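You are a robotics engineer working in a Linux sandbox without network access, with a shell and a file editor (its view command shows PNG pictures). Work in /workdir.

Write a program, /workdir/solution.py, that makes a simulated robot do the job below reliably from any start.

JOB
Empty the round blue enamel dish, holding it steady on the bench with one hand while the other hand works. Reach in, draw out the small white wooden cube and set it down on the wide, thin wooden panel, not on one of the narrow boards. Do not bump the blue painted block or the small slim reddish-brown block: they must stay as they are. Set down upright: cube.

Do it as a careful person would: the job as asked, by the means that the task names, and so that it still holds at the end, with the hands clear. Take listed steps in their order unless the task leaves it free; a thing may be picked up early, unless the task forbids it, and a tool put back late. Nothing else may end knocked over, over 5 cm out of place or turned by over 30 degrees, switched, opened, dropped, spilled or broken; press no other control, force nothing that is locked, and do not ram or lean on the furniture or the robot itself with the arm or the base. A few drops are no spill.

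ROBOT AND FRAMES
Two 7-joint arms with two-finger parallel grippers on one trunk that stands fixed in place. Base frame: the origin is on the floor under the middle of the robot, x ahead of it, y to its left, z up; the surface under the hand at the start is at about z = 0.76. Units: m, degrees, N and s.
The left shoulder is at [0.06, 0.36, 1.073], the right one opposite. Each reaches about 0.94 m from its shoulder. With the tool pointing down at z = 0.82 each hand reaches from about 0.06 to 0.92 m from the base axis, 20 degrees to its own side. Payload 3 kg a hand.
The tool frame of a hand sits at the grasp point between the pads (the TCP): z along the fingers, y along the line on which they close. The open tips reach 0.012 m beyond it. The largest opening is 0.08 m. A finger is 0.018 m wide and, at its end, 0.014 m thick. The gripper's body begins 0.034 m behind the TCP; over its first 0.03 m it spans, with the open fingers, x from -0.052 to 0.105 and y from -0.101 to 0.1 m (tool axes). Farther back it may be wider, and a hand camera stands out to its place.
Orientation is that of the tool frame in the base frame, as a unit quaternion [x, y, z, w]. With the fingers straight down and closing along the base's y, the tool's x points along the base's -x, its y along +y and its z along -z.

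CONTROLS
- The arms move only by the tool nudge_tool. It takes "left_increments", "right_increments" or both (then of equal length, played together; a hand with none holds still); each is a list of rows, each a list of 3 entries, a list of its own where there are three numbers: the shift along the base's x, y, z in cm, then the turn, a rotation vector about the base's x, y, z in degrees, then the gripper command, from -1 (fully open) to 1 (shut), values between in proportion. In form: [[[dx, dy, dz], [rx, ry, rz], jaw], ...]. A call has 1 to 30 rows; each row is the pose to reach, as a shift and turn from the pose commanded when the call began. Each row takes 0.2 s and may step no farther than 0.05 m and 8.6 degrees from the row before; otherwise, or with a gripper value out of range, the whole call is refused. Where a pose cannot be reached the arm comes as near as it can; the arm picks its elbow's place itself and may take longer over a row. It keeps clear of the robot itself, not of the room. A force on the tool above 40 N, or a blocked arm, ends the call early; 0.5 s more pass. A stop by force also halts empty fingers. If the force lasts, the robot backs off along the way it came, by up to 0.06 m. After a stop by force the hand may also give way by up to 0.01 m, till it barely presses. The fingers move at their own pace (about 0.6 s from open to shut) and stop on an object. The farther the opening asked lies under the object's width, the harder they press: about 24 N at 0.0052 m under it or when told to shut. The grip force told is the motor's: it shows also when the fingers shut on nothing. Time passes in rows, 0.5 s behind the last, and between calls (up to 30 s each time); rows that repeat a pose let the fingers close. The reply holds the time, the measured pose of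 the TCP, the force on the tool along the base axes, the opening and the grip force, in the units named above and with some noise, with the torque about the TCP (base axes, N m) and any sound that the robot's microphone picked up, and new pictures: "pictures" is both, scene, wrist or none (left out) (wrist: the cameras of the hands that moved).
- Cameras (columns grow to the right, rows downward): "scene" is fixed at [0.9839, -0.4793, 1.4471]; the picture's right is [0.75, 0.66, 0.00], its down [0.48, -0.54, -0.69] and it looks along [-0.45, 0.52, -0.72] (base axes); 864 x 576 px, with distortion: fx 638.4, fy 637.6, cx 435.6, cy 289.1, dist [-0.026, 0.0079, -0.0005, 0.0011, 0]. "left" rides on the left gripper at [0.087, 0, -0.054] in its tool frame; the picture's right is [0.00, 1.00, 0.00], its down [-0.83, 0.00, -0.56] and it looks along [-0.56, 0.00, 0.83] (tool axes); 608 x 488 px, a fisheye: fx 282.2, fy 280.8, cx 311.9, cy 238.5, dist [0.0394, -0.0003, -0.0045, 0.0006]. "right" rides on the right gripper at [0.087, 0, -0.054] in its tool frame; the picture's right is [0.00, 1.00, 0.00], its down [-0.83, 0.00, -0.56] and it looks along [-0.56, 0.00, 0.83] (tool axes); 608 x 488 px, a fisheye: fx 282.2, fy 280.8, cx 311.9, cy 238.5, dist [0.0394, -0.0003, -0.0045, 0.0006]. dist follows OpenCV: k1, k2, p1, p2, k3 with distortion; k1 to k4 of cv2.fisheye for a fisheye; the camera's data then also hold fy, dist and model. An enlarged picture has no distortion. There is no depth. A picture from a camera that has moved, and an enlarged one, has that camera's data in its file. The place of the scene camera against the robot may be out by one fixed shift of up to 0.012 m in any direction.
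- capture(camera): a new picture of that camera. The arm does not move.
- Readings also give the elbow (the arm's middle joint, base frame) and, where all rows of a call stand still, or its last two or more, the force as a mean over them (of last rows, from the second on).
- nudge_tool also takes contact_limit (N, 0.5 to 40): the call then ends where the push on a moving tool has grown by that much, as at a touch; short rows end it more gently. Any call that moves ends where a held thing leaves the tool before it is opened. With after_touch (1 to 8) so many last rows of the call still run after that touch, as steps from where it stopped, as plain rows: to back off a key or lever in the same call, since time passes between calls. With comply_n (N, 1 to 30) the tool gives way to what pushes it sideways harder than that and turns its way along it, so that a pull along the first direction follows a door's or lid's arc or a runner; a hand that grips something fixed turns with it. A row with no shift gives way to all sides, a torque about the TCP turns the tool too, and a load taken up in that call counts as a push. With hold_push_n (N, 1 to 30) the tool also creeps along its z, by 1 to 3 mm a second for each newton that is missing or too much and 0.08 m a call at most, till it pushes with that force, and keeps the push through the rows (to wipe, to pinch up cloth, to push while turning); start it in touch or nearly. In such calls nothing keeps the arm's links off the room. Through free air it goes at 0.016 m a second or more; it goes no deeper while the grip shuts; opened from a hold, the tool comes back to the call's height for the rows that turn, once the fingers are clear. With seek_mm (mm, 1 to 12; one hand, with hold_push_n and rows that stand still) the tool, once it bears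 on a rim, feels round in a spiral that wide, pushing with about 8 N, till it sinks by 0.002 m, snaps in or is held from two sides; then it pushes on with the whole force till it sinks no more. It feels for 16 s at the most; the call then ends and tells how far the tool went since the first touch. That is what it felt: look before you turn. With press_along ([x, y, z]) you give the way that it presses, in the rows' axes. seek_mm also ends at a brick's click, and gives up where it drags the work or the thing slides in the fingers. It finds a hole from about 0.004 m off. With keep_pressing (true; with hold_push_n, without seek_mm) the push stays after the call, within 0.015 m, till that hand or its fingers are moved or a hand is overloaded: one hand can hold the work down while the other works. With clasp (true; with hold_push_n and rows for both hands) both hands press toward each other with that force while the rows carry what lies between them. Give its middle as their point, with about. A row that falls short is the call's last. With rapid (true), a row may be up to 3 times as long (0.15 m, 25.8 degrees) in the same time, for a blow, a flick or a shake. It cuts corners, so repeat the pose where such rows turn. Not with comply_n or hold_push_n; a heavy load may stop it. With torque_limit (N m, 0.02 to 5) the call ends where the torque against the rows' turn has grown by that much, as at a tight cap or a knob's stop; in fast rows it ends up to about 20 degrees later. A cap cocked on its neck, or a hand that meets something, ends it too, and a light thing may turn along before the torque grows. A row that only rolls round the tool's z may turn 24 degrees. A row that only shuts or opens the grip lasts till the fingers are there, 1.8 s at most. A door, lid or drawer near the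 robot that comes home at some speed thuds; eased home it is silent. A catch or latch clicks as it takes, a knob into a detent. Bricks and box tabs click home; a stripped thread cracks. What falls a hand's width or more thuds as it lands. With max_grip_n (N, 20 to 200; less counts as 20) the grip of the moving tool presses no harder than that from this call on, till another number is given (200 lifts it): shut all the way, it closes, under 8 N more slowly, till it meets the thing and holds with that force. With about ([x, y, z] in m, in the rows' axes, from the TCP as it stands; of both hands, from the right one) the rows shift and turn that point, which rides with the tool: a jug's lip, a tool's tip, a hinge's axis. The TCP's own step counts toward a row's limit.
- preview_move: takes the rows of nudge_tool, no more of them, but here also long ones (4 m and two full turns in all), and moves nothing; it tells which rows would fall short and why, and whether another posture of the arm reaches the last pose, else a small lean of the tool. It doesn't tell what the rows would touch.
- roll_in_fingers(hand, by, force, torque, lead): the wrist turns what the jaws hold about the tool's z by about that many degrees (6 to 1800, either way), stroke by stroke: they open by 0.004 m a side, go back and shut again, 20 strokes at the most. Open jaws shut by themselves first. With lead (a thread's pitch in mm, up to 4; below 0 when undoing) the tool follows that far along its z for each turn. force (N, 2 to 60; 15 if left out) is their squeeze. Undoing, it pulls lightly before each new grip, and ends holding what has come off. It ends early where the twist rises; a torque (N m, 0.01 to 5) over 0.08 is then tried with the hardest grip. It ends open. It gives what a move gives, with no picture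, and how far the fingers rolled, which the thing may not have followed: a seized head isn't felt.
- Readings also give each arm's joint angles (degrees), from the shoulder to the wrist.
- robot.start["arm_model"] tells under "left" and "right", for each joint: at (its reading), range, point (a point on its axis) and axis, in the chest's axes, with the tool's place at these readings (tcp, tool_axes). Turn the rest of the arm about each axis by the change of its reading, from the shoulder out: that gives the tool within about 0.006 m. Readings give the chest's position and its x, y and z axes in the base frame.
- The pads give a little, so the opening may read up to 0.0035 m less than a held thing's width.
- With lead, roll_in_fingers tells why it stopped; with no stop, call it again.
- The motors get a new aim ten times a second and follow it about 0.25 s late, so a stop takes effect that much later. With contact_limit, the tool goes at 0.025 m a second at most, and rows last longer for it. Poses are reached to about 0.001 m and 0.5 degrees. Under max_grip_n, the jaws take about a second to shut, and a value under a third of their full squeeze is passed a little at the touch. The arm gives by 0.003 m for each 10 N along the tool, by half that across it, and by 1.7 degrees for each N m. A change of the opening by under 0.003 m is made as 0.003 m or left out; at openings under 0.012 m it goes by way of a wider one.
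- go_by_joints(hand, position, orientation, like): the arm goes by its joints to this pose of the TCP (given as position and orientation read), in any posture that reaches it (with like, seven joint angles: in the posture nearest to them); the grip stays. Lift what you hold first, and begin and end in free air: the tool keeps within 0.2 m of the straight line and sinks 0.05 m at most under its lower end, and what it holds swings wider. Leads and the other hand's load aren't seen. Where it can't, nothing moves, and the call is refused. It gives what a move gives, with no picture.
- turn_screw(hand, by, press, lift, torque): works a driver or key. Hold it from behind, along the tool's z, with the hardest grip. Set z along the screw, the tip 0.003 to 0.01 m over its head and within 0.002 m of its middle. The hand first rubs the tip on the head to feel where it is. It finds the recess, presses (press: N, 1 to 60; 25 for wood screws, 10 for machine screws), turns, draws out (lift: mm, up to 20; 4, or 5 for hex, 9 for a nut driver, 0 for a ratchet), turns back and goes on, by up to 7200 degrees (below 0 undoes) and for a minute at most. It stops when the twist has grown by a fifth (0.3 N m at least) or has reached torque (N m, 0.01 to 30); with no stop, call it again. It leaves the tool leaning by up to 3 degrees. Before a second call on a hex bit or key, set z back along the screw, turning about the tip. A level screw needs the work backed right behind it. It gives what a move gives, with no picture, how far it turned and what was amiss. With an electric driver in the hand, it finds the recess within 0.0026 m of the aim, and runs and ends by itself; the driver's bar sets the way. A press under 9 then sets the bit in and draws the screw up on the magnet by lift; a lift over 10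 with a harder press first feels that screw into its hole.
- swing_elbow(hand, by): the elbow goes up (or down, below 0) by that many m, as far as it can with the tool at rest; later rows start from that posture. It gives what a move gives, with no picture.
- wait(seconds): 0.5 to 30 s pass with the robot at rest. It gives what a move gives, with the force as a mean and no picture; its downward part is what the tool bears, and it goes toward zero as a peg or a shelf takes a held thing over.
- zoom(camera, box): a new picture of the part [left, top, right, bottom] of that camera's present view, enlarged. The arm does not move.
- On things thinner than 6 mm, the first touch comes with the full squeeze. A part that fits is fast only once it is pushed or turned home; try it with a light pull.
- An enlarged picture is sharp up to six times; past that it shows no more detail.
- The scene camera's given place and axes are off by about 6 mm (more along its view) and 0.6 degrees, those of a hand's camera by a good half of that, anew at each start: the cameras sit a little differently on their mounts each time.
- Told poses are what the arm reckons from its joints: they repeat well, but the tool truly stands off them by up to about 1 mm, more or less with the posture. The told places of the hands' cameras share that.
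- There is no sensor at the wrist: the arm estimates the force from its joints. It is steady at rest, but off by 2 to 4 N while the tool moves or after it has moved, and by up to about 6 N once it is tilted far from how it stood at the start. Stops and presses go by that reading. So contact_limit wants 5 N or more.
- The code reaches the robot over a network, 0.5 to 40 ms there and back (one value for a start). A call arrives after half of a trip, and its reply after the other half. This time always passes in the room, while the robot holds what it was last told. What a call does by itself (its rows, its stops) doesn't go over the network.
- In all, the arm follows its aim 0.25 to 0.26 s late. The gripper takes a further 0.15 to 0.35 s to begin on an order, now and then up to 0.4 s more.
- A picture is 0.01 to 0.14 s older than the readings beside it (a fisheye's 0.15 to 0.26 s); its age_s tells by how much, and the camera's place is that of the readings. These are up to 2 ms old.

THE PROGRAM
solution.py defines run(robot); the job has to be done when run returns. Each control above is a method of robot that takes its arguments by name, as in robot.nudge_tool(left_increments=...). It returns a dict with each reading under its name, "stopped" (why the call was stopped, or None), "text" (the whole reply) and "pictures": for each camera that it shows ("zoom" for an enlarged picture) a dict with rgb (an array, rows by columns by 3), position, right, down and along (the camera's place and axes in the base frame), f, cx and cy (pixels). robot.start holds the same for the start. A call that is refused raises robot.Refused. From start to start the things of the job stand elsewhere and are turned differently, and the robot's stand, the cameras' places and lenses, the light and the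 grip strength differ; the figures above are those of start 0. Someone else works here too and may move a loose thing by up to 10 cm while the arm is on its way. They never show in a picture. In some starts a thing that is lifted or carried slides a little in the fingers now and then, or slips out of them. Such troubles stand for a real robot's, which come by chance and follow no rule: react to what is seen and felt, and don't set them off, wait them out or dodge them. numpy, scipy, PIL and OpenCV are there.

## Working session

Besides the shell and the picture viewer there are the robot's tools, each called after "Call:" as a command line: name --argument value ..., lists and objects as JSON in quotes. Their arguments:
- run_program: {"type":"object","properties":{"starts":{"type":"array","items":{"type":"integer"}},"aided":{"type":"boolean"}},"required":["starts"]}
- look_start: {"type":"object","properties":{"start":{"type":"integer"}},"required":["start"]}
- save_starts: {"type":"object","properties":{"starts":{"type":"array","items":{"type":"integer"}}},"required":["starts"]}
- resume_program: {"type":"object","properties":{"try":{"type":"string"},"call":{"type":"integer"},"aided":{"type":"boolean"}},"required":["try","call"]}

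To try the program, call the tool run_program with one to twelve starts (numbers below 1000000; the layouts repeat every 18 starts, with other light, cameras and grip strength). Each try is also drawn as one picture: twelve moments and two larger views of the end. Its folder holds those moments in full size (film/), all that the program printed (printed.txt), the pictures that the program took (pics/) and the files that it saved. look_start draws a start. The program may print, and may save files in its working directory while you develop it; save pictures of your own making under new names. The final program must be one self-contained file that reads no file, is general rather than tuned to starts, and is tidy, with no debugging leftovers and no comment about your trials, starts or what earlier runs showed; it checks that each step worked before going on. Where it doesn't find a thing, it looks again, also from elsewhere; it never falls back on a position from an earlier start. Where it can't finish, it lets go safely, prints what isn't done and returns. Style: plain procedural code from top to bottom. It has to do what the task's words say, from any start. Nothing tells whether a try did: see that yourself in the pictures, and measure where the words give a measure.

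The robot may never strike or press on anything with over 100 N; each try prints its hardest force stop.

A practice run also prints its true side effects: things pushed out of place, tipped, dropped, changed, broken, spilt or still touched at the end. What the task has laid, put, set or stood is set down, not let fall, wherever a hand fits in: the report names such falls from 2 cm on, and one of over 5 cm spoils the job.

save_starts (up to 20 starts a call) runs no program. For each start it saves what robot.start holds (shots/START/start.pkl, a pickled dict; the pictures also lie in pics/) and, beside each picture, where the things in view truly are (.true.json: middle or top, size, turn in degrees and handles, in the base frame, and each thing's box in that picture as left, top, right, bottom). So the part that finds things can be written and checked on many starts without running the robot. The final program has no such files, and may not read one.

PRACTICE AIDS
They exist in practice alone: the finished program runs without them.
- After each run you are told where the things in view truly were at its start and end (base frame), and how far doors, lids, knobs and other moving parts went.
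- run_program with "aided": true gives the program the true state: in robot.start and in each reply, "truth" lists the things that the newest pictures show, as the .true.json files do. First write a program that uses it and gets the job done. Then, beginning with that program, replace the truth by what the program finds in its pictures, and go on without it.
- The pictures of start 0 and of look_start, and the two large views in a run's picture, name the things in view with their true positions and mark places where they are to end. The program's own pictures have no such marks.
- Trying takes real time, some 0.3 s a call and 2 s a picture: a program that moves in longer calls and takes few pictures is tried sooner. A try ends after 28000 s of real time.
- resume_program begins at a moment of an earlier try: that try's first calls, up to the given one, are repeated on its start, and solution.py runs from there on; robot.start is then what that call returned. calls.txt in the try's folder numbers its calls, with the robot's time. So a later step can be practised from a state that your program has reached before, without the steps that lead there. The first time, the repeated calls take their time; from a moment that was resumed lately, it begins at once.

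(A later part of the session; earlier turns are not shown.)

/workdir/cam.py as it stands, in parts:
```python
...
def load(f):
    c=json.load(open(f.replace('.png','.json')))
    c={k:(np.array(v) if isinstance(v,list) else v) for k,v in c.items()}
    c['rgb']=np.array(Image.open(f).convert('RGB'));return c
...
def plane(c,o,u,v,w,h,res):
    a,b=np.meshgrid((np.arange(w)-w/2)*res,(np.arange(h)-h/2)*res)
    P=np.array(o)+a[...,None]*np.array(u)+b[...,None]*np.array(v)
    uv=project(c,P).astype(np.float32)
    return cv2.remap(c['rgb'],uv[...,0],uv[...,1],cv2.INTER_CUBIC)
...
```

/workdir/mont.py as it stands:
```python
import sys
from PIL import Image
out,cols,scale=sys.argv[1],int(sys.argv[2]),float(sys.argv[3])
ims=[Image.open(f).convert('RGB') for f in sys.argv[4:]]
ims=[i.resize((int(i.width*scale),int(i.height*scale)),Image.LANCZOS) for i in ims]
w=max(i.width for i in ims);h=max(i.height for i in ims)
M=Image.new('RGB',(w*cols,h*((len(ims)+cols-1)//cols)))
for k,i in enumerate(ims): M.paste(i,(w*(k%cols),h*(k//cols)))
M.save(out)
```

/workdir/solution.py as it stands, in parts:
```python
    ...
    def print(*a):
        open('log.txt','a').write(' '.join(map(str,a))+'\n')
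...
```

View /workdir/pics/a.png

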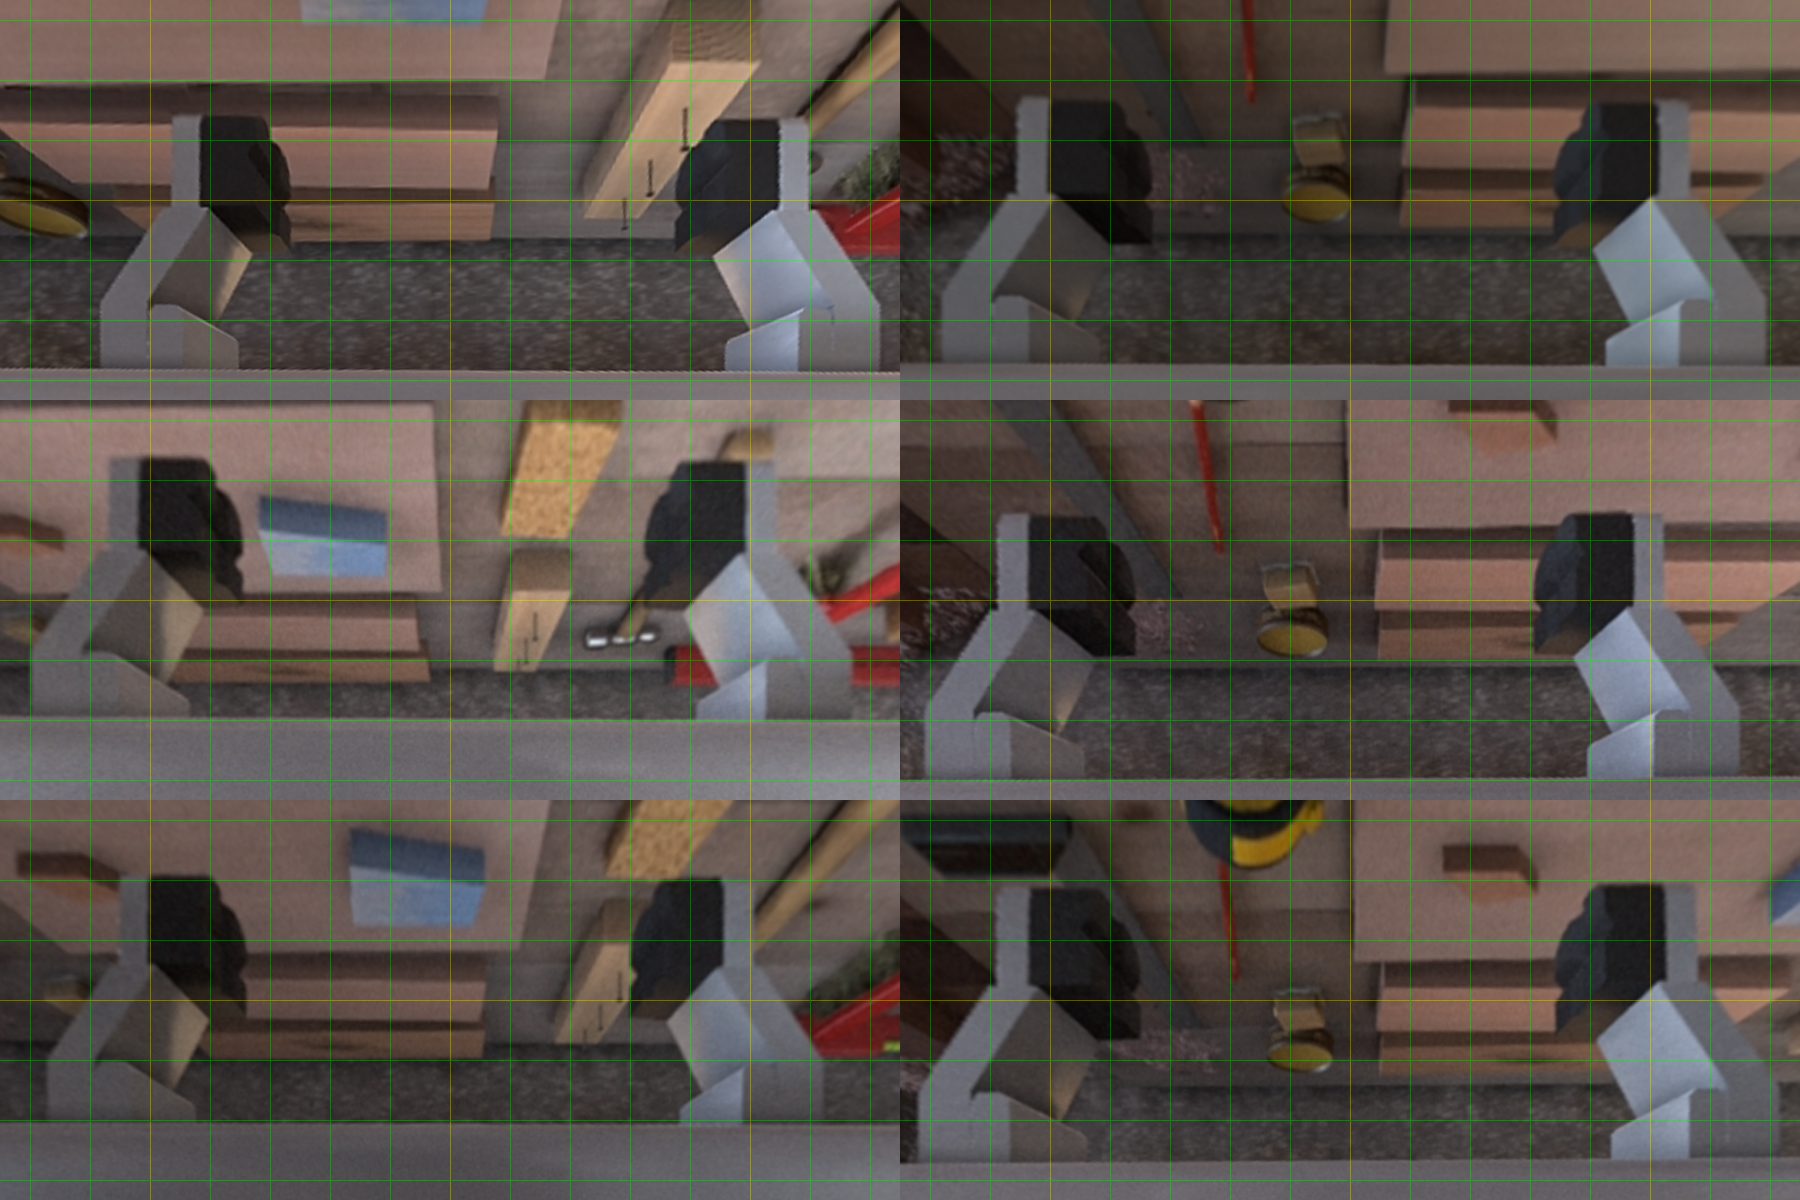

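```bash
cd /workdir; cat > see.py <<'E'
"""Pinch the rim of the dish with the left hand; with the right, move the cube from it onto the panel."""
import itertools

import cv2
import numpy as np
from scipy.spatial.transform import Rotation

BENCH_Z = 0.76
RIM_Z, RIM_RADIUS = BENCH_Z + 0.036, 0.058
FLOOR_Z, FLOOR_RADIUS = BENCH_Z + 0.004, 0.0415
PANEL_Z, PANEL_HALF = BENCH_Z + 0.018, np.array([0.24, 0.1075])
CUBE_HEIGHT, CUBE_WIDTH = 0.04, 0.037
BLOCK_HEIGHT = 0.03

DOWN = Rotation.from_quat([0, 1, 0, 0])
UP = np.array([0.0, 0.0, 1.0])


# ---------------------------------------------------------------- geometry

def turn(axis, degrees):
    return Rotation.from_euler(axis, degrees, degrees=True)


def heading(degrees):
    """Unit vectors in the bench plane."""
    angle = np.radians(degrees)
    return np.stack([np.cos(angle), np.sin(angle)], -1)


def lift_to(xy, z):
    xy = np.asarray(xy, float)
    return np.concatenate([xy, np.broadcast_to(z, xy.shape[:-1])[..., None]], -1)


def grid(centre, half, step):
    """Points round a centre: rows run along x, columns along y."""
    counts = np.round(np.broadcast_to(half, 2) / step).astype(int)
    axes = [np.arange(-n, n + 1) * step for n in counts]
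    return np.stack(np.meshgrid(*axes, indexing="ij"), -1) + centre


def pose_of(state, hand):
    return np.array(state[hand + "_position"]), Rotation.from_quat(state[hand + "_orientation"])


def hand_boxes(gap):
    """A hand as boxes in its tool frame, each as its ranges in x, y and z."""
    boxes = [[(-0.020, 0.020), (-0.100, 0.100), (-0.050, -0.035)],
             [(-0.025, 0.025), (-0.101, 0.100), (-0.075, -0.050)],
             [(-0.030, 0.030), (-0.104, 0.100), (-0.103, -0.075)],
             [(-0.052, -0.025), (-0.016, 0.016), (-0.100, -0.053)],
             [(0.030, 0.075), (-0.006, 0.006), (-0.100, -0.065)],
             [(0.072, 0.106), (-0.015, 0.015), (-0.082, -0.043)],
             [(-0.042, 0.042), (-0.100, 0.095), (-0.155, -0.103)],
             [(-0.055, 0.055), (-0.055, 0.055), (-0.290, -0.155)]]
    for side in (-1, 1):
        for reach, z in ((0.014, (-0.008, 0.012)), (0.021, (-0.018, -0.008)), (0.027, (-0.036, -0.018))):
            boxes.append([(-0.009, 0.009), sorted((side * gap / 2, side * (gap / 2 + reach))), z])
    return np.array(boxes)


def box_points(box, step):
    """Points on the faces of a box."""
    axes = [np.linspace(low, high, int((high - low) / step) + 2) for low, high in box]
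    points = np.stack(np.meshgrid(*axes), -1).reshape(-1, 3)
    return points[((points == box[:, 0]) | (points == box[:, 1])).any(1)]


# ---------------------------------------------------------------- pictures

def project(view, points):
    offset = points - view["position"]
    x, y, z = (offset @ view[axis] for axis in ("right", "down", "along"))
    k = view["dist"]
    if view["model"] == "fisheye":
        radius = np.hypot(x, y) + 1e-9
        angle = np.minimum(np.arctan2(radius, z), 1.5)
        scale = angle * np.polyval([k[3], k[2], k[1], k[0], 1], angle ** 2) / radius
    else:
        z = np.maximum(z, 0.01)
        scale = np.polyval([k[4], k[1], k[0], 1], np.minimum((x * x + y * y) / z ** 2, 2)) / z
    return np.stack([view["cx"] + view["f"] * x * scale, view["cy"] + view["fy"] * y * scale], -1)


def sample(view, name, points):
    """A layer of the picture where it shows these points; nan where it does not."""
    pixels = project(view, points).astype(np.float32).reshape(len(points), -1, 2)
    values = cv2.remap(view[name], pixels, None, cv2.INTER_LINEAR, borderValue=np.nan)
    return values.reshape(points.shape[:-1])


def make_view(state, camera, shifts):
    """A picture with its camera's place corrected, and layers in which the hands are blanked out."""
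    view = dict(state["pictures"][camera])
    hidden = np.zeros(view["rgb"].shape[:2], np.uint8)
    if camera in shifts:
        view["position"] = view["position"] + pose_of(state, camera)[1].apply(shifts[camera])
        for hand in ("left", "right"):
            position, rotation = pose_of(state, hand)
            for number, box in enumerate(hand_boxes(state[hand + "_finger_gap"])):
                if hand == camera and 1 <= number <= 7:
                    continue
                points = position + rotation.apply(box_points(box, 0.01))
                points = points[(points - view["position"]) @ view["along"] > 0.005]
                if len(points):
                    outline = cv2.convexHull(project(view, points).astype(np.int32))
                    cv2.fillConvexPoly(hidden, outline, 1)
    if view["model"] == "fisheye":
        rows, columns = np.indices(hidden.shape)
        hidden[np.hypot(columns - view["cx"], rows - view["cy"]) > 1.12 * view["f"]] = 1
    colour = np.log(cv2.GaussianBlur(view["rgb"].astype(np.float32), (0, 0), 0.8) + 10)
    colour[hidden > 0] = np.nan
    red, green, blue = np.moveaxis(colour, -1, 0)
    view.update(teal=green - red, pink=red + blue - 2 * green, white=np.minimum(red, blue),
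                bright=(red + green + blue) / 3)
    return view


def find_camera_shift(state, hand):
    """How far a wrist camera is off its told place, from where it sees its own finger pads."""
    view = make_view(state, hand, {})
    position, rotation = pose_of(state, hand)
    rays, targets = [], []
    for side in (-1, 1):
        corner = np.array([side * (state[hand + "_finger_gap"] / 2 + 0.0087), 0.0089])
        spots = grid(corner, 0.011, 0.0002)

        def light(offsets):
            yz = spots[:, :, None] + np.array(offsets) * [side, 1]
            points = np.insert(yz, 0, 0.009, axis=-1)
            return sample(view, "bright", position + rotation.apply(points.reshape(-1, 3)).reshape(points.shape))

        along, across = np.linspace(-0.013, -0.001, 7), np.linspace(-0.008, -0.001, 6)
        back = light([(0.0008, z) for z in along]) - light([(-0.0008, z) for z in along])
        tip = light([(y, 0.0008) for y in across]) - light([(y, -0.0008) for y in across])
        score = np.nan_to_num(back.mean(-1) + tip.mean(-1))
        seen = spots.reshape(-1, 2)[score.argmax()]
        ray = np.insert(seen, 0, 0.009) - rotation.inv().apply(view["position"] - position)
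        across_ray = np.eye(3) - np.outer(ray, ray) / (ray @ ray)
        rays.append(across_ray)
        targets.append(across_ray @ np.insert(corner - seen, 0, 0.0))
    shift, miss = np.linalg.lstsq(np.vstack(rays), np.concatenate(targets), rcond=None)[:2]
    if miss[0] > 0.0015 ** 2 or np.linalg.norm(shift) > 0.013:
        return None
    return shift


def mean_seen(values, least):
    """Mean over the last axis; nan where less than that share of it is seen."""
    seen = np.isfinite(values)
    mean = np.where(seen, values, 0).sum(-1) / np.maximum(seen.sum(-1), 1)
    return np.where(seen.mean(-1) >= least, mean, np.nan)


def best_spot(spots, score):
    score = np.nan_to_num(score, nan=-9)
    return spots.reshape(-1, spots.shape[-1])[score.argmax()], score.max()


def find_dish(view, near, reach):
    """Middle of the dish: a blue-green ring of the rim's size."""
    spokes = heading(np.arange(0, 360, 15))
    spots = grid(near, reach, 0.005)
    inner = sample(view, "teal", lift_to(spots[:, :, None] + 0.05 * spokes, RIM_Z))
    outer = sample(view, "teal", lift_to(spots[:, :, None] + 0.07 * spokes, RIM_Z))
    centre, score = best_spot(spots, mean_seen(np.clip(inner - outer, -0.2, 0.2), 0.45))
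    if score < 0.1:
        return None
    spokes = heading(np.arange(0, 360, 5))
    to_camera = view["position"] - lift_to(centre + RIM_RADIUS * spokes, RIM_Z)
    flare = (RIM_RADIUS - FLOOR_RADIUS) / (RIM_Z - BENCH_Z)
    spokes = spokes[(to_camera * lift_to(spokes, -flare)).sum(1) < 0]
    spots = grid(centre, 0.015, 0.0005)
    inner = sample(view, "teal", lift_to(spots[:, :, None] + (RIM_RADIUS - 0.0015) * spokes, RIM_Z))
    outer = sample(view, "teal", lift_to(spots[:, :, None] + (RIM_RADIUS + 0.0015) * spokes, RIM_Z))
    centre, score = best_spot(spots, mean_seen(np.clip(inner - outer, -0.3, 0.3), 0.4))
    DBG.append(score)
    return centre if score > 0.05 else None
DBG=[]
E
cat > t2.py <<'E'
import pickle,json,glob,os,time,sys
from see import *
import see
def truth(s):
    th={}
    for c in ('scene','left','right'):
        for t in json.load(open(f'shots/{s}/pics/000_{c}.true.json'))['things']: th[t['name']]=t
    return th
STARTS=sorted(int(os.path.basename(p)) for p in glob.glob('shots/*'))
if __name__=='__main__':
  S=[];E0=[];E1=[]
  for s in STARTS:
    st=pickle.load(open(f'shots/{s}/start.pkl','rb'));d=np.array(truth(s)['enamel dish']['centre'][:2]);o=[]
    t=time.time()
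    sh={h:find_camera_shift(st,h) for h in('left','right')}
    for h in('left','right','scene'):
        DBG.clear()
        a=find_dish(make_view(st,h,{h:np.zeros(3)} if h!='scene' else {}),[0.55,0],(0.3,0.4));b=find_dish(make_view(st,h,sh),[0.55,0],(0.3,0.4)) if h!='scene' else None
        f=lambda v:None if v is None else np.round((v-d)*1000,1).tolist()
        o.append((np.round(sh[h]*1000,1).tolist() if h in sh else '',f(a),f(b),[round(float(x),2) for x in DBG[:1]]))
        if h in sh:
            S.append(sh[h])
            if a is not None and b is not None:E0.append(a-d);E1.append(b-d)
    print(s,*o)
  print(np.mean(S,0)*1e3,np.std(S,0)*1e3,np.mean(E0,0)*1e3,np.std(E0,0)*1e3,np.mean(E1,0)*1e3,np.std(E1,0)*1e3,time.time()-t)
E
python3 t2.py
```

```text
0 ([0.8, -6.6, 4.6], [0.5, 8.0], [-1.0, 2.5], [0.1]) ([-1.1, 1.9, 3.0], [-1.5, 1.5], [-1.0, -0.5], [0.1]) ('', [-13.5, 11.5], None, [0.1])
1 ([1.5, -0.1, 3.9], [5.5, -3.0], [0.5, 2.0], [0.09]) ([-3.2, -0.6, 5.0], [-2.0, 5.5], [0.0, -0.5], [0.11]) ('', [-12.5, -24.5], None, [0.09])
2 ([-2.8, 1.3, -2.0], [-5.0, 3.5], [-0.5, 3.0], [0.1]) ([4.5, 1.1, -2.4], [1.5, -2.0], [-1.5, 0.5], [0.12]) ('', [5.5, 3.0], None, [0.11])
3 ([1.0, -0.4, -1.8], [-3.0, 1.0], [-3.0, -0.5], [0.13]) ([-2.6, 3.3, 6.6], [-2.5, 0.0], [-3.0, -4.5], [0.1]) ('', [3.0, -15.0], None, [0.07])
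4 ([1.3, 2.3, -2.6], [-4.5, 1.0], [-4.5, 2.5], [0.12]) ([-1.9, -3.0, 4.8], [0.0, 6.5], [-1.0, -0.5], [0.09]) ('', [0.5, -1.0], None, [0.09])
5 ([-3.6, 1.3, 5.4], [-3.0, -2.5], [-2.0, 2.5], [0.1]) ([-6.3, 0.6, 5.2], [-4.0, -0.5], [-0.5, -5.5], [0.12]) ('', [-3.0, 5.5], None, [0.09])
6 ([1.1, 2.9, 0.5], [2.0, -5.0], [1.0, -1.0], [0.11]) ([0.5, -1.4, 3.4], [2.5, -1.0], [0.5, -4.5], [0.11]) ('', [-2.0, 3.0], None, [0.11])
7 ([1.0, 0.9, 0.8], [3.0, -3.5], [2.0, -2.0], [0.1]) ([-3.6, 2.7, -0.3], [-5.5, -7.0], [-2.0, -4.0], [0.16]) ('', [-0.5, -2.0], None, [0.11])
8 ([1.5, 1.2, -2.1], [-1.5, 1.0], [-1.5, 1.5], [0.11]) ([2.6, 2.1, -2.6], [3.0, -4.5], [0.5, 0.0], [0.14]) ('', [0.5, -14.5], None, [0.08])
9 ([-1.4, -0.9, -0.6], [-3.0, 4.5], [-1.5, 3.0], [0.12]) ([-2.3, -0.4, 2.8], [-1.5, 1.5], [0.5, -2.5], [0.11]) ('', [-6.0, 4.5], None, [0.1])
10 ([-5.6, 0.0, 0.5], [-6.0, 1.5], [-1.0, 2.0], [0.1]) ([1.1, 0.2, -0.0], [-1.0, -4.0], [-2.0, -4.0], [0.15]) ('', [3.0, 1.5], None, [0.1])
11 ([-1.4, -1.0, 0.2], [-1.0, 2.0], [0.5, 0.5], [0.11]) ([-0.0, 1.6, 1.4], [1.0, 3.0], [0.5, 3.0], [0.12]) ('', [-0.5, 0.5], None, [0.09])
12 ([-0.0, -5.5, -6.8], [1.5, 13.0], [1.0, 4.0], [0.16]) ([-2.9, 1.0, -0.6], [-4.0, -1.5], [-1.5, 0.5], [0.12]) ('', [-5.5, -10.5], None, [0.1])
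13 ([6.0, -1.4, -1.3], [4.0, 3.0], [-1.0, 0.5], [0.11]) ([-0.2, 0.9, 3.9], [3.0, -1.5], [-0.5, -5.0], [0.11]) ('', [-2.0, -10.5], None, [0.09])
14 ([-3.9, -1.0, 0.8], None, None, [-9.0]) ([3.1, 4.0, -0.4], [6.5, -8.0], [3.5, -3.5], [0.15]) ('', [16.5, -24.5], None, [0.09])
15 ([-3.1, -2.9, 1.5], [-2.0, 5.0], [1.0, 3.0], [0.11]) ([3.3, -2.0, -1.8], None, None, [0.02]) ('', [14.0, 11.5], None, [0.14])
16 ([-3.8, -1.6, 0.7], [-1.0, 0.0], [2.5, -1.0], [0.12]) ([4.3, -4.1, -1.3], [6.0, 4.0], [2.0, 2.0], [0.15]) ('', [12.5, -12.5], None, [0.09])
17 ([-4.9, 1.4, 5.8], [-1.0, -5.5], [3.5, 1.5], [0.14]) ([-0.0, 2.0, -1.0], [1.0, -6.0], [1.0, -3.5], [0.14]) ('', [-5.0, 5.5], None, [0.1])
[-0.58487465 -0.00747093  0.92847941] [2.93008201 2.33633442 2.99749907] [-0.35294118  0.29411765] [3.25289331 4.49037803] [-0.25 -0.25] [1.77503107 2.72042925] 0.5647580623626709
```

```bash
cd /workdir; cat > t3.py <<'E'
from t2 import *
from PIL import Image
rows=[]
for s,h in((0,'left'),(3,'right'),(9,'right'),(13,'left'),(17,'left')):
    st=pickle.load(open(f'shots/{s}/start.pkl','rb'));d=np.array(truth(s)['enamel dish']['centre'][:2])
    sh={h:find_camera_shift(st,h) for h in('left','right')}
    v=make_view(st,h,sh);P=lift_to(grid(d+[0.2,0],(0.27,0.36),0.002),PANEL_Z)
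    v['rgbf']=v['rgb'].astype(np.float32)
    px=project(v,P).astype(np.float32);im=[cv2.remap(v['rgb'],px,None,1)]
    for n,k in(('pink',600),('teal',600),('white',180),('bright',200)):
        a=sample(v,n,P);a=np.nan_to_num(np.clip(128+k*(a-np.nanmedian(a)),0,255));im.append(np.dstack([a]*3).astype(np.uint8))
    rows.append(np.hstack(im))
Image.fromarray(np.vstack(rows)).save('pics/a.png')
E
python3 t3.py
```

```text
(no output)
```

View /workdir/pics/a.png

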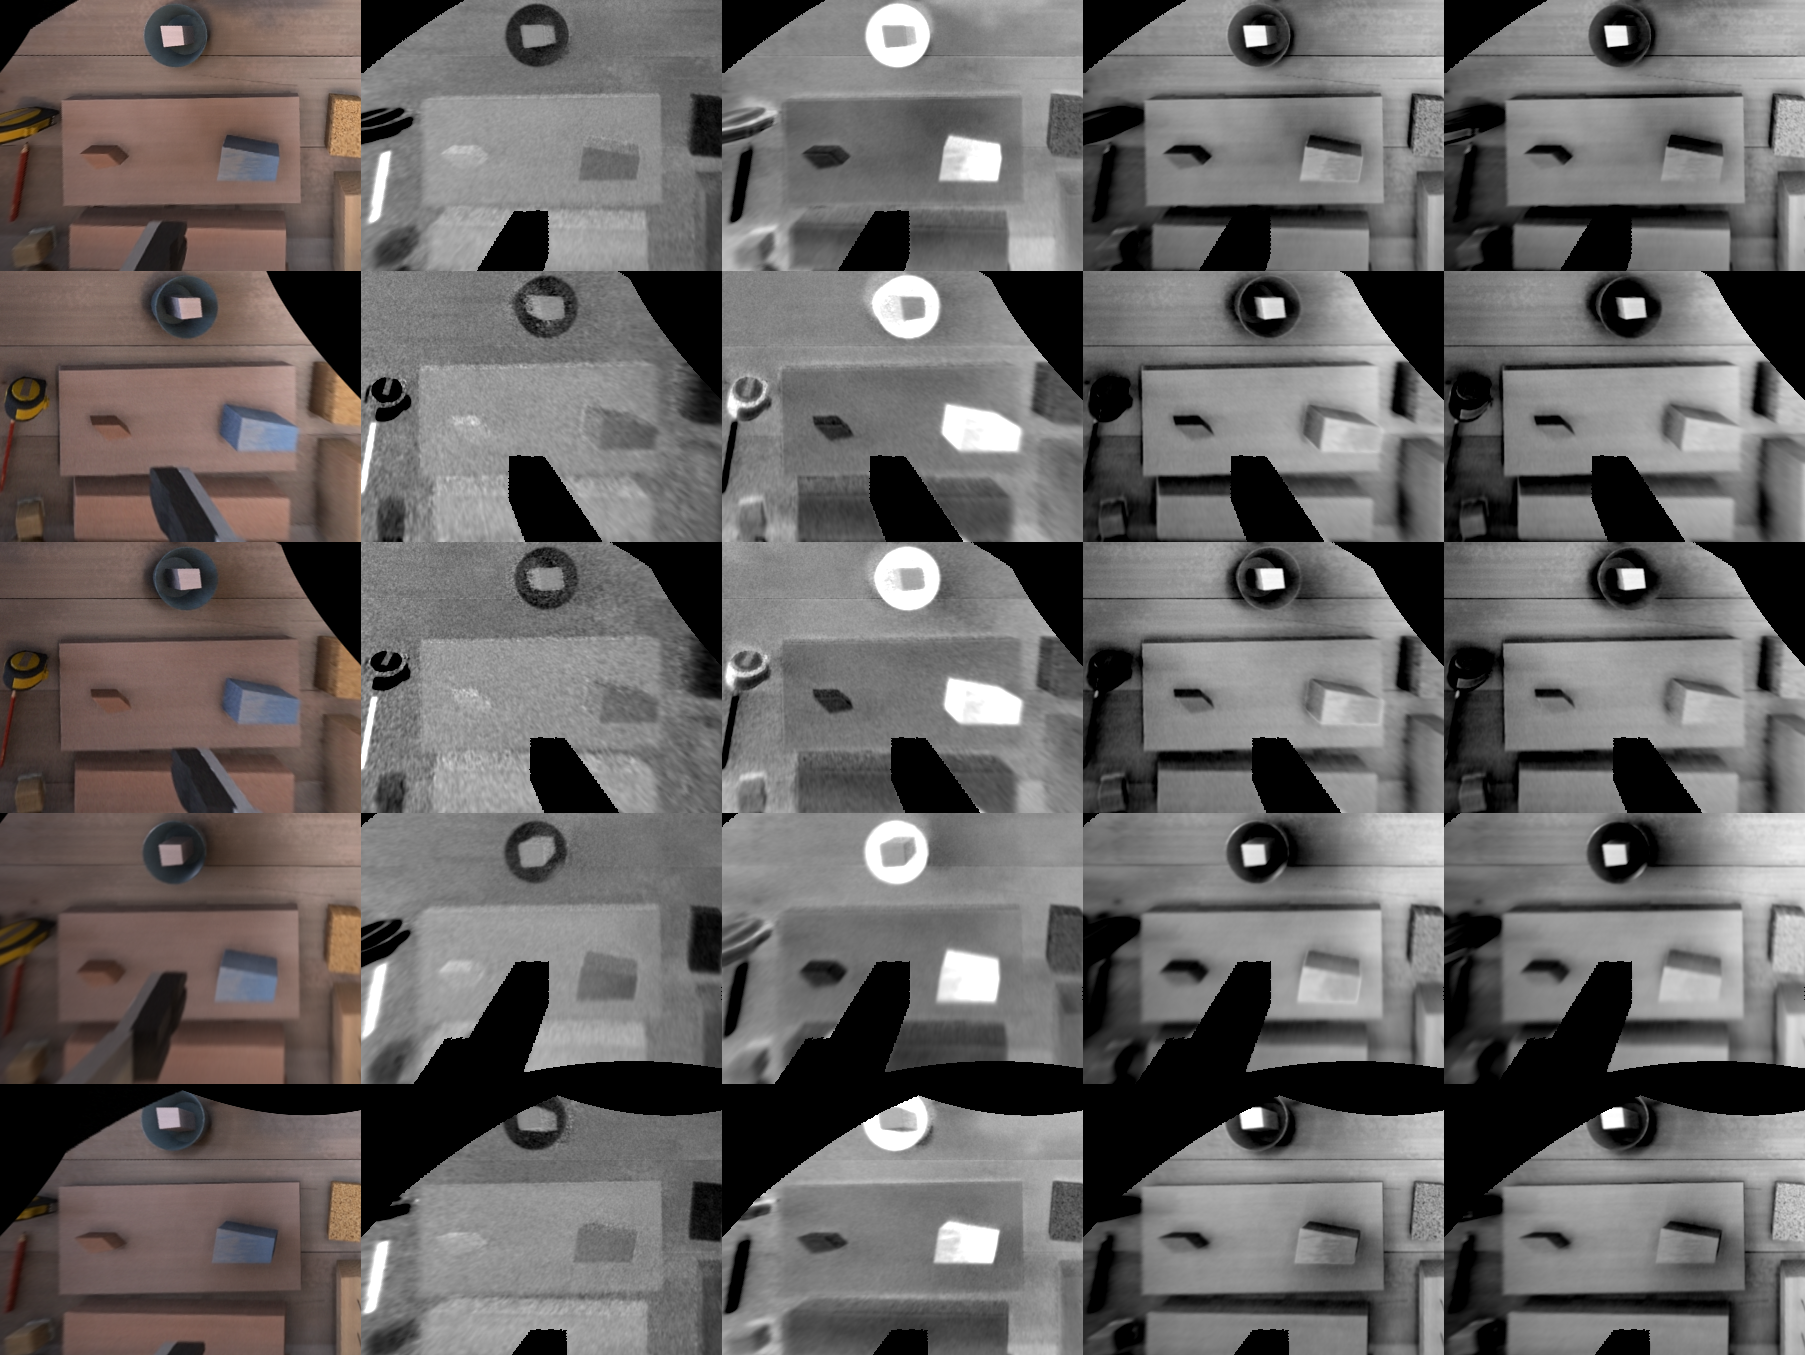

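```bash
cd /workdir; python3 - <<'E'
s=open('see.py').read()
s=s.replace("    DBG.append(score)\n","").replace("DBG=[]\n","")
s=s.replace("0.0087), 0.0089])","0.0087), 0.0085])")
s=s.replace('''    view.update(teal=green - red, pink=red + blue - 2 * green, white=np.minimum(red, blue),
                bright=(red + green + blue) / 3)
''','''    white = np.minimum(red, blue)
    view.update(teal=green - red, white=white, wood=white + 2 * (red - green), bright=(red + green + blue) / 3)
''')
s=s.replace("from scipy.spatial.transform","from scipy.ndimage import uniform_filter1d\nfrom scipy.spatial import cKDTree\nfrom scipy.spatial.transform")
s+='''

def fit_rectangle(view, layer, z, near, reach, half, yaws, step, cap):
    """The rectangle whose weakest side, and whose sides as a whole, stand out most: middle, yaw, contrast."""
    counts = np.round(np.broadcast_to(half, 2) / step).astype(int)
    best = near, 0.0, -9.0
    for yaw in yaws:
        spots = near + grid(0, reach + (counts + 3) * step, step) @ heading([yaw, yaw + 90])
        image = sample(view, layer, lift_to(spots, z))
        sides = []
        for axis in (0, 1):
            rise = np.clip(np.roll(image, -2, axis) - np.roll(image, 2, axis), -cap, cap)
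            length = 2 * counts[1 - axis] - 1
            seen = uniform_filter1d(np.isfinite(rise).astype(float), length, 1 - axis)
            mean = uniform_filter1d(np.nan_to_num(rise), length, 1 - axis) / np.maximum(seen, 0.6)
            sides += [np.roll(mean, counts[axis], axis), -np.roll(mean, -counts[axis], axis)]
        inside = tuple(slice(n + 3, -n - 3) for n in counts)
        centre, score = best_spot(spots[inside], (np.mean(sides, 0) + np.min(sides, 0))[inside] / 2)
        if score > best[2]:
            best = centre, yaw, score
    return best


def find_cube(view, near, reach, top):
    """The cube's top face: its corners, its middle and the directions in which its sides face."""
    centre, yaw, score = fit_rectangle(view, "white", top, near, reach, CUBE_WIDTH / 2, range(0, 90, 6), 0.00155, 0.4)
    if score < 0.12:
        return None
    lines = []
    for side in range(4):
        options = grid(0, (14, 14), 0.5).reshape(-1, 2) * [1, 0.0005] + [yaw + 90 * side, CUBE_WIDTH / 2]
        normal, tangent = heading(options[:, :1]), heading(options[:, :1] + 90)
        edge = centre + normal * options[:, 1:, None] + tangent * np.linspace(-0.013, 0.013, 27)[:, None]
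        step = sample(view, "white", lift_to(edge - 0.0008 * normal, top))
        step = step - sample(view, "white", lift_to(edge + 0.0008 * normal, top))
        line, score = best_spot(options, mean_seen(step, 0.5))
        if score < 0.05:
            return None
        lines.append(line)
    faces, offsets = np.array(lines).T
    corners = centre + np.array([np.linalg.solve(heading(faces[[i - 1, i]]), offsets[[i - 1, i]]) for i in range(4)])
    lengths = np.linalg.norm(corners - np.roll(corners, 1, 0), axis=1)
    if lengths.min() < 0.029 or lengths.max() > 0.047:
        return None
    return {"centre": corners.mean(0), "corners": corners, "faces": faces, "top": top}


def find_panel(view, near, reach):
    """The wide panel, with the spots on it that are taken by something or can't be seen."""
    centre, yaw, _ = fit_rectangle(view, "wood", PANEL_Z, near, reach, PANEL_HALF, range(0, 180, 3), 0.004, 0.25)
    yaws = yaw + np.arange(-3, 3.1, 0.5)
    centre, yaw, score = fit_rectangle(view, "wood", PANEL_Z, centre, 0.016, PANEL_HALF, yaws, 0.002, 0.25)
    axes = heading([yaw, yaw + 90])
    spots = centre + grid(0, PANEL_HALF - 0.012, 0.003) @ axes
    odd = np.zeros(spots.shape[:2], bool)
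    for layer, limit in (("teal", 0.05), ("bright", 0.2)):
        image = sample(view, layer, lift_to(spots, PANEL_Z))
        unseen = np.isnan(image)
        if score < 0.07 or unseen.mean() > 0.4:
            return None
        image = cv2.GaussianBlur(np.nan_to_num(image - np.nanmedian(image)), (0, 0), 1)
        odd |= np.abs(image - cv2.GaussianBlur(np.clip(image, -limit, limit), (0, 0), 12)) > limit
    odd = cv2.morphologyEx(odd.astype(np.uint8), cv2.MORPH_OPEN, np.ones((3, 3)))
    if odd.mean() > 0.25:
        return None
    areas = cv2.connectedComponentsWithStats(odd)[2][1:, cv2.CC_STAT_AREA] * 0.003 ** 2
    taken = (cv2.dilate(odd, np.ones((3, 3))) > 0) | unseen
    return {"centre": centre, "axes": axes, "taken": spots[::2, ::2][taken[::2, ::2]],
            "blocks": int((areas > 0.0006).sum()), "unseen": unseen.mean(), "score": score}
'''
open('see.py','w').write(s)
E
cat > t4.py <<'E'
from t2 import *
from PIL import Image
ims=[]
for s in STARTS:
    st=pickle.load(open(f'shots/{s}/start.pkl','rb'));th=truth(s);d=np.array(th['enamel dish']['centre'][:2]);pc=np.array(th['spare panel top']['top'][:2])
    sh={h:find_camera_shift(st,h) for h in('left','right')};o=[]
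    for h in('left','right','scene'):
        v=make_view(st,h,sh);t=time.time();p=find_panel(v,d+[0.1,0],0.3);t=time.time()-t
        c=find_cube(v,d,0.04,0.804)
        o.append((None if p is None else (np.round((p['centre']-pc)*1e3).tolist(),round(float(p['score']),2),p['blocks'],round(float(p['unseen']),2)),None if c is None else np.round((c['centre']-d)*1e3).tolist()))
        if h!='scene':
            P=lift_to(grid(pc,(0.13,0.27),0.002),PANEL_Z);im=cv2.remap(v['rgb'],project(v,P).astype(np.float32),None,1)
            if p:
                for q in p['taken']:
                    i,j=np.round((q-pc+[0.13,0.27])/0.002).astype(int);im[i,j]=(0,255,0)
            ims.append(im)
    print(s,*o)
print(t)
Image.fromarray(np.vstack([np.hstack(ims[i:i+6]) for i in range(0,36,6)])).save('pics/a.png')
E
python3 t4.py
```

```text
0 (([-1.0, 2.0], 0.23, 2, 0.0), [-1.0, 1.0]) (([-1.0, 2.0], 0.1, 2, 0.0), [-1.0, 1.0]) (([-9.0, 12.0], 0.15, 2, 0.0), [-13.0, 11.0])
1 (([1.0, -0.0], 0.22, 2, 0.11), [1.0, -0.0]) (([1.0, 2.0], 0.14, 2, 0.0), [1.0, 1.0]) (([-9.0, -22.0], 0.14, 2, 0.0), [-12.0, -23.0])
2 (([1.0, 0.0], 0.11, 2, 0.3), [1.0, 1.0]) (([1.0, 2.0], 0.2, 2, 0.13), [-0.0, 2.0]) (([7.0, 6.0], 0.22, 2, 0.0), [5.0, 2.0])
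3 (([-3.0, -4.0], 0.23, 2, 0.13), [-2.0, -2.0]) (([-5.0, -4.0], 0.12, 2, 0.03), None) (([12.0, -8.0], 0.24, 2, 0.0), [6.0, -16.0])
4 (([-7.0, -0.0], 0.22, 2, 0.14), [-3.0, 1.0]) (([1.0, 2.0], 0.18, 2, 0.12), None) (([1.0, 4.0], 0.25, 2, 0.0), [2.0, -2.0])
5 (([-1.0, 2.0], 0.21, 2, 0.05), [-1.0, 1.0]) (([1.0, -4.0], 0.11, 2, 0.12), None) (([-3.0, 10.0], 0.24, 2, 0.01), [-3.0, 5.0])
6 (([3.0, -4.0], 0.22, 2, 0.0), [1.0, -2.0]) (([3.0, -5.0], 0.16, 2, 0.07), None) (([-1.0, 2.0], 0.15, 2, 0.0), [-2.0, 5.0])
7 (([5.0, -8.0], 0.18, 2, 0.0), [2.0, -3.0]) (([-3.0, -5.0], 0.14, 2, 0.12), [-1.0, -2.0]) (([-3.0, -0.0], 0.23, 2, 0.0), [-1.0, -3.0])
8 (([1.0, -2.0], 0.23, 2, 0.14), [0.0, 0.0]) (([1.0, 2.0], 0.15, 2, 0.01), None) (([5.0, -12.0], 0.2, 2, 0.0), [1.0, -14.0])
9 (([-1.0, -0.0], 0.22, 2, 0.13), [0.0, 0.0]) (([1.0, 0.0], 0.15, 2, 0.01), [1.0, -1.0]) (([-5.0, 2.0], 0.24, 2, 0.01), [-6.0, 5.0])
10 (([1.0, -0.0], 0.22, 2, 0.19), [0.0, 1.0]) (([-3.0, -4.0], 0.13, 2, 0.02), [-1.0, -3.0]) (([5.0, -0.0], 0.25, 2, 0.0), [3.0, 2.0])
11 (([3.0, -4.0], 0.2, 2, 0.13), [1.0, -1.0]) (([1.0, 4.0], 0.1, 2, 0.1), [1.0, 4.0]) (([1.0, -0.0], 0.24, 2, 0.0), [3.0, 0.0])
12 (([-1.0, 2.0], 0.23, 2, 0.0), [0.0, 2.0]) (([-1.0, 4.0], 0.13, 2, 0.0), [-1.0, 1.0]) (([-5.0, -8.0], 0.22, 2, 0.0), [-6.0, -11.0])
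13 (([1.0, -4.0], 0.21, 2, 0.12), [0.0, -2.0]) (None, None) (([3.0, -10.0], 0.13, 2, 0.0), [-2.0, -9.0])
14 (([-3.0, 4.0], 0.17, 2, 0.01), None) (([5.0, -2.0], 0.18, 2, 0.0), None) (([24.0, -18.0], 0.09, 2, 0.0), [14.0, -23.0])Traceback (most recent call last):
  File "/workdir/t4.py", line 15, in <module>
    i,j=np.round((q-pc+[0.13,0.27])/0.002).astype(int);im[i,j]=(0,255,0)
                                                       ~~^^^^^
IndexError: index 171 is out of bounds for axis 0 with size 131
```

View /workdir/pics/a.png

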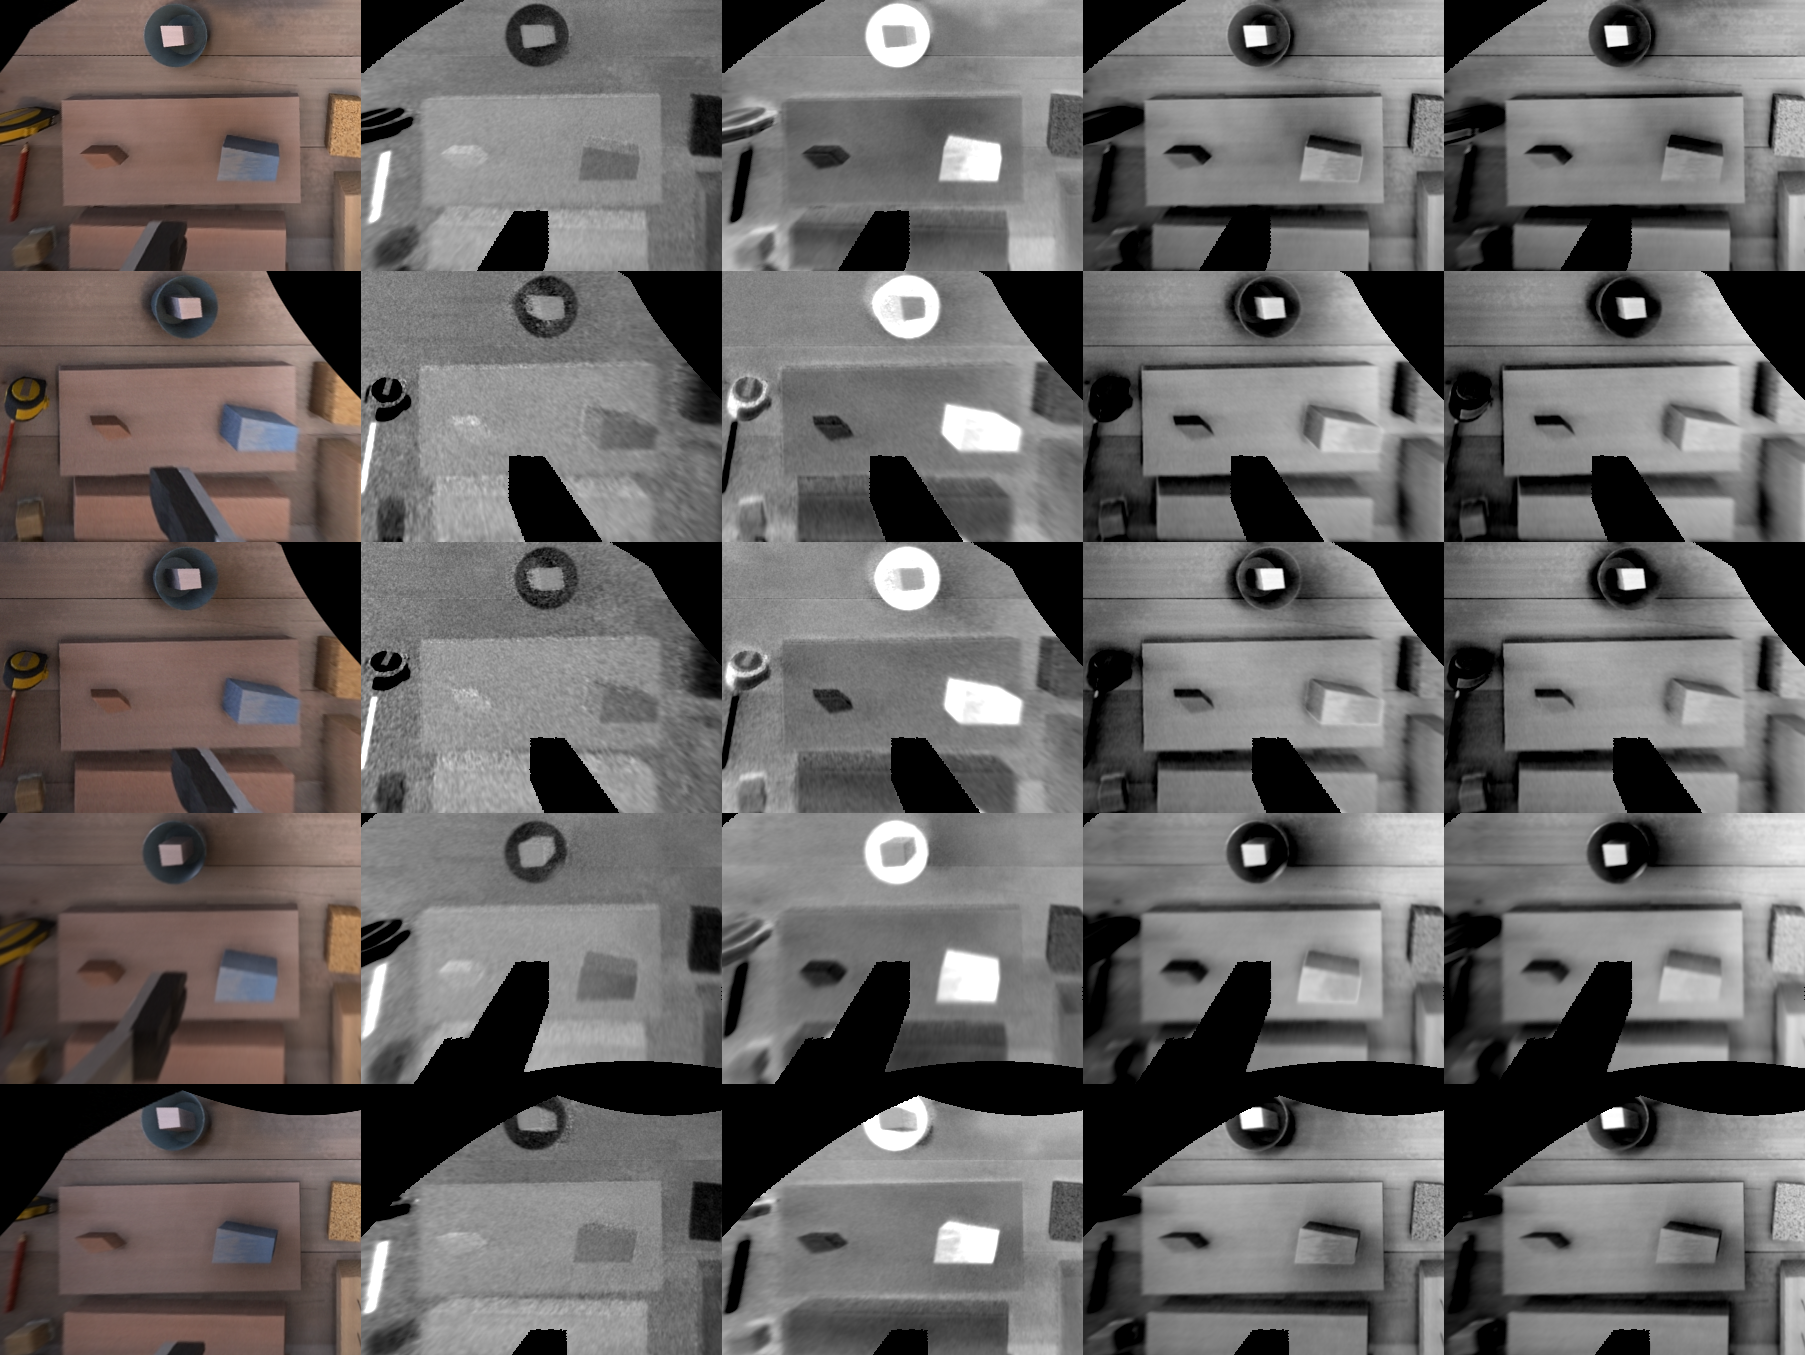

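```bash
cd /workdir; sed -i 's/astype(int);im\[i,j\]=(0,255,0)/astype(int);im[min(max(i,0),130),min(max(j,0),270)]=(0,255,0)/' t4.py; python3 t4.py | tail -4; python3 mont.py pics/b.png 2 0.8 shots/15/pics/000_left.png shots/15/pics/000_right.png
```

```text
15 (([-1.0, 2.0], 0.22, 2, 0.0), [0.0, 0.0]) (([132.0, -6.0], 0.09, 3, 0.0), None) (([17.0, 12.0], 0.23, 2, 0.0), [14.0, 11.0])
16 (([3.0, -3.0], 0.2, 2, 0.08), [3.0, -2.0]) (([3.0, 0.0], 0.1, 2, 0.07), [2.0, 2.0]) (([15.0, -14.0], 0.2, 2, 0.03), [12.0, -11.0])
17 (([3.0, -4.0], 0.23, 2, 0.0), None) (([-1.0, -2.0], 0.17, 2, 0.0), None) (([-3.0, 6.0], 0.21, 2, 0.0), [-5.0, 5.0])
0.24109745025634766
```

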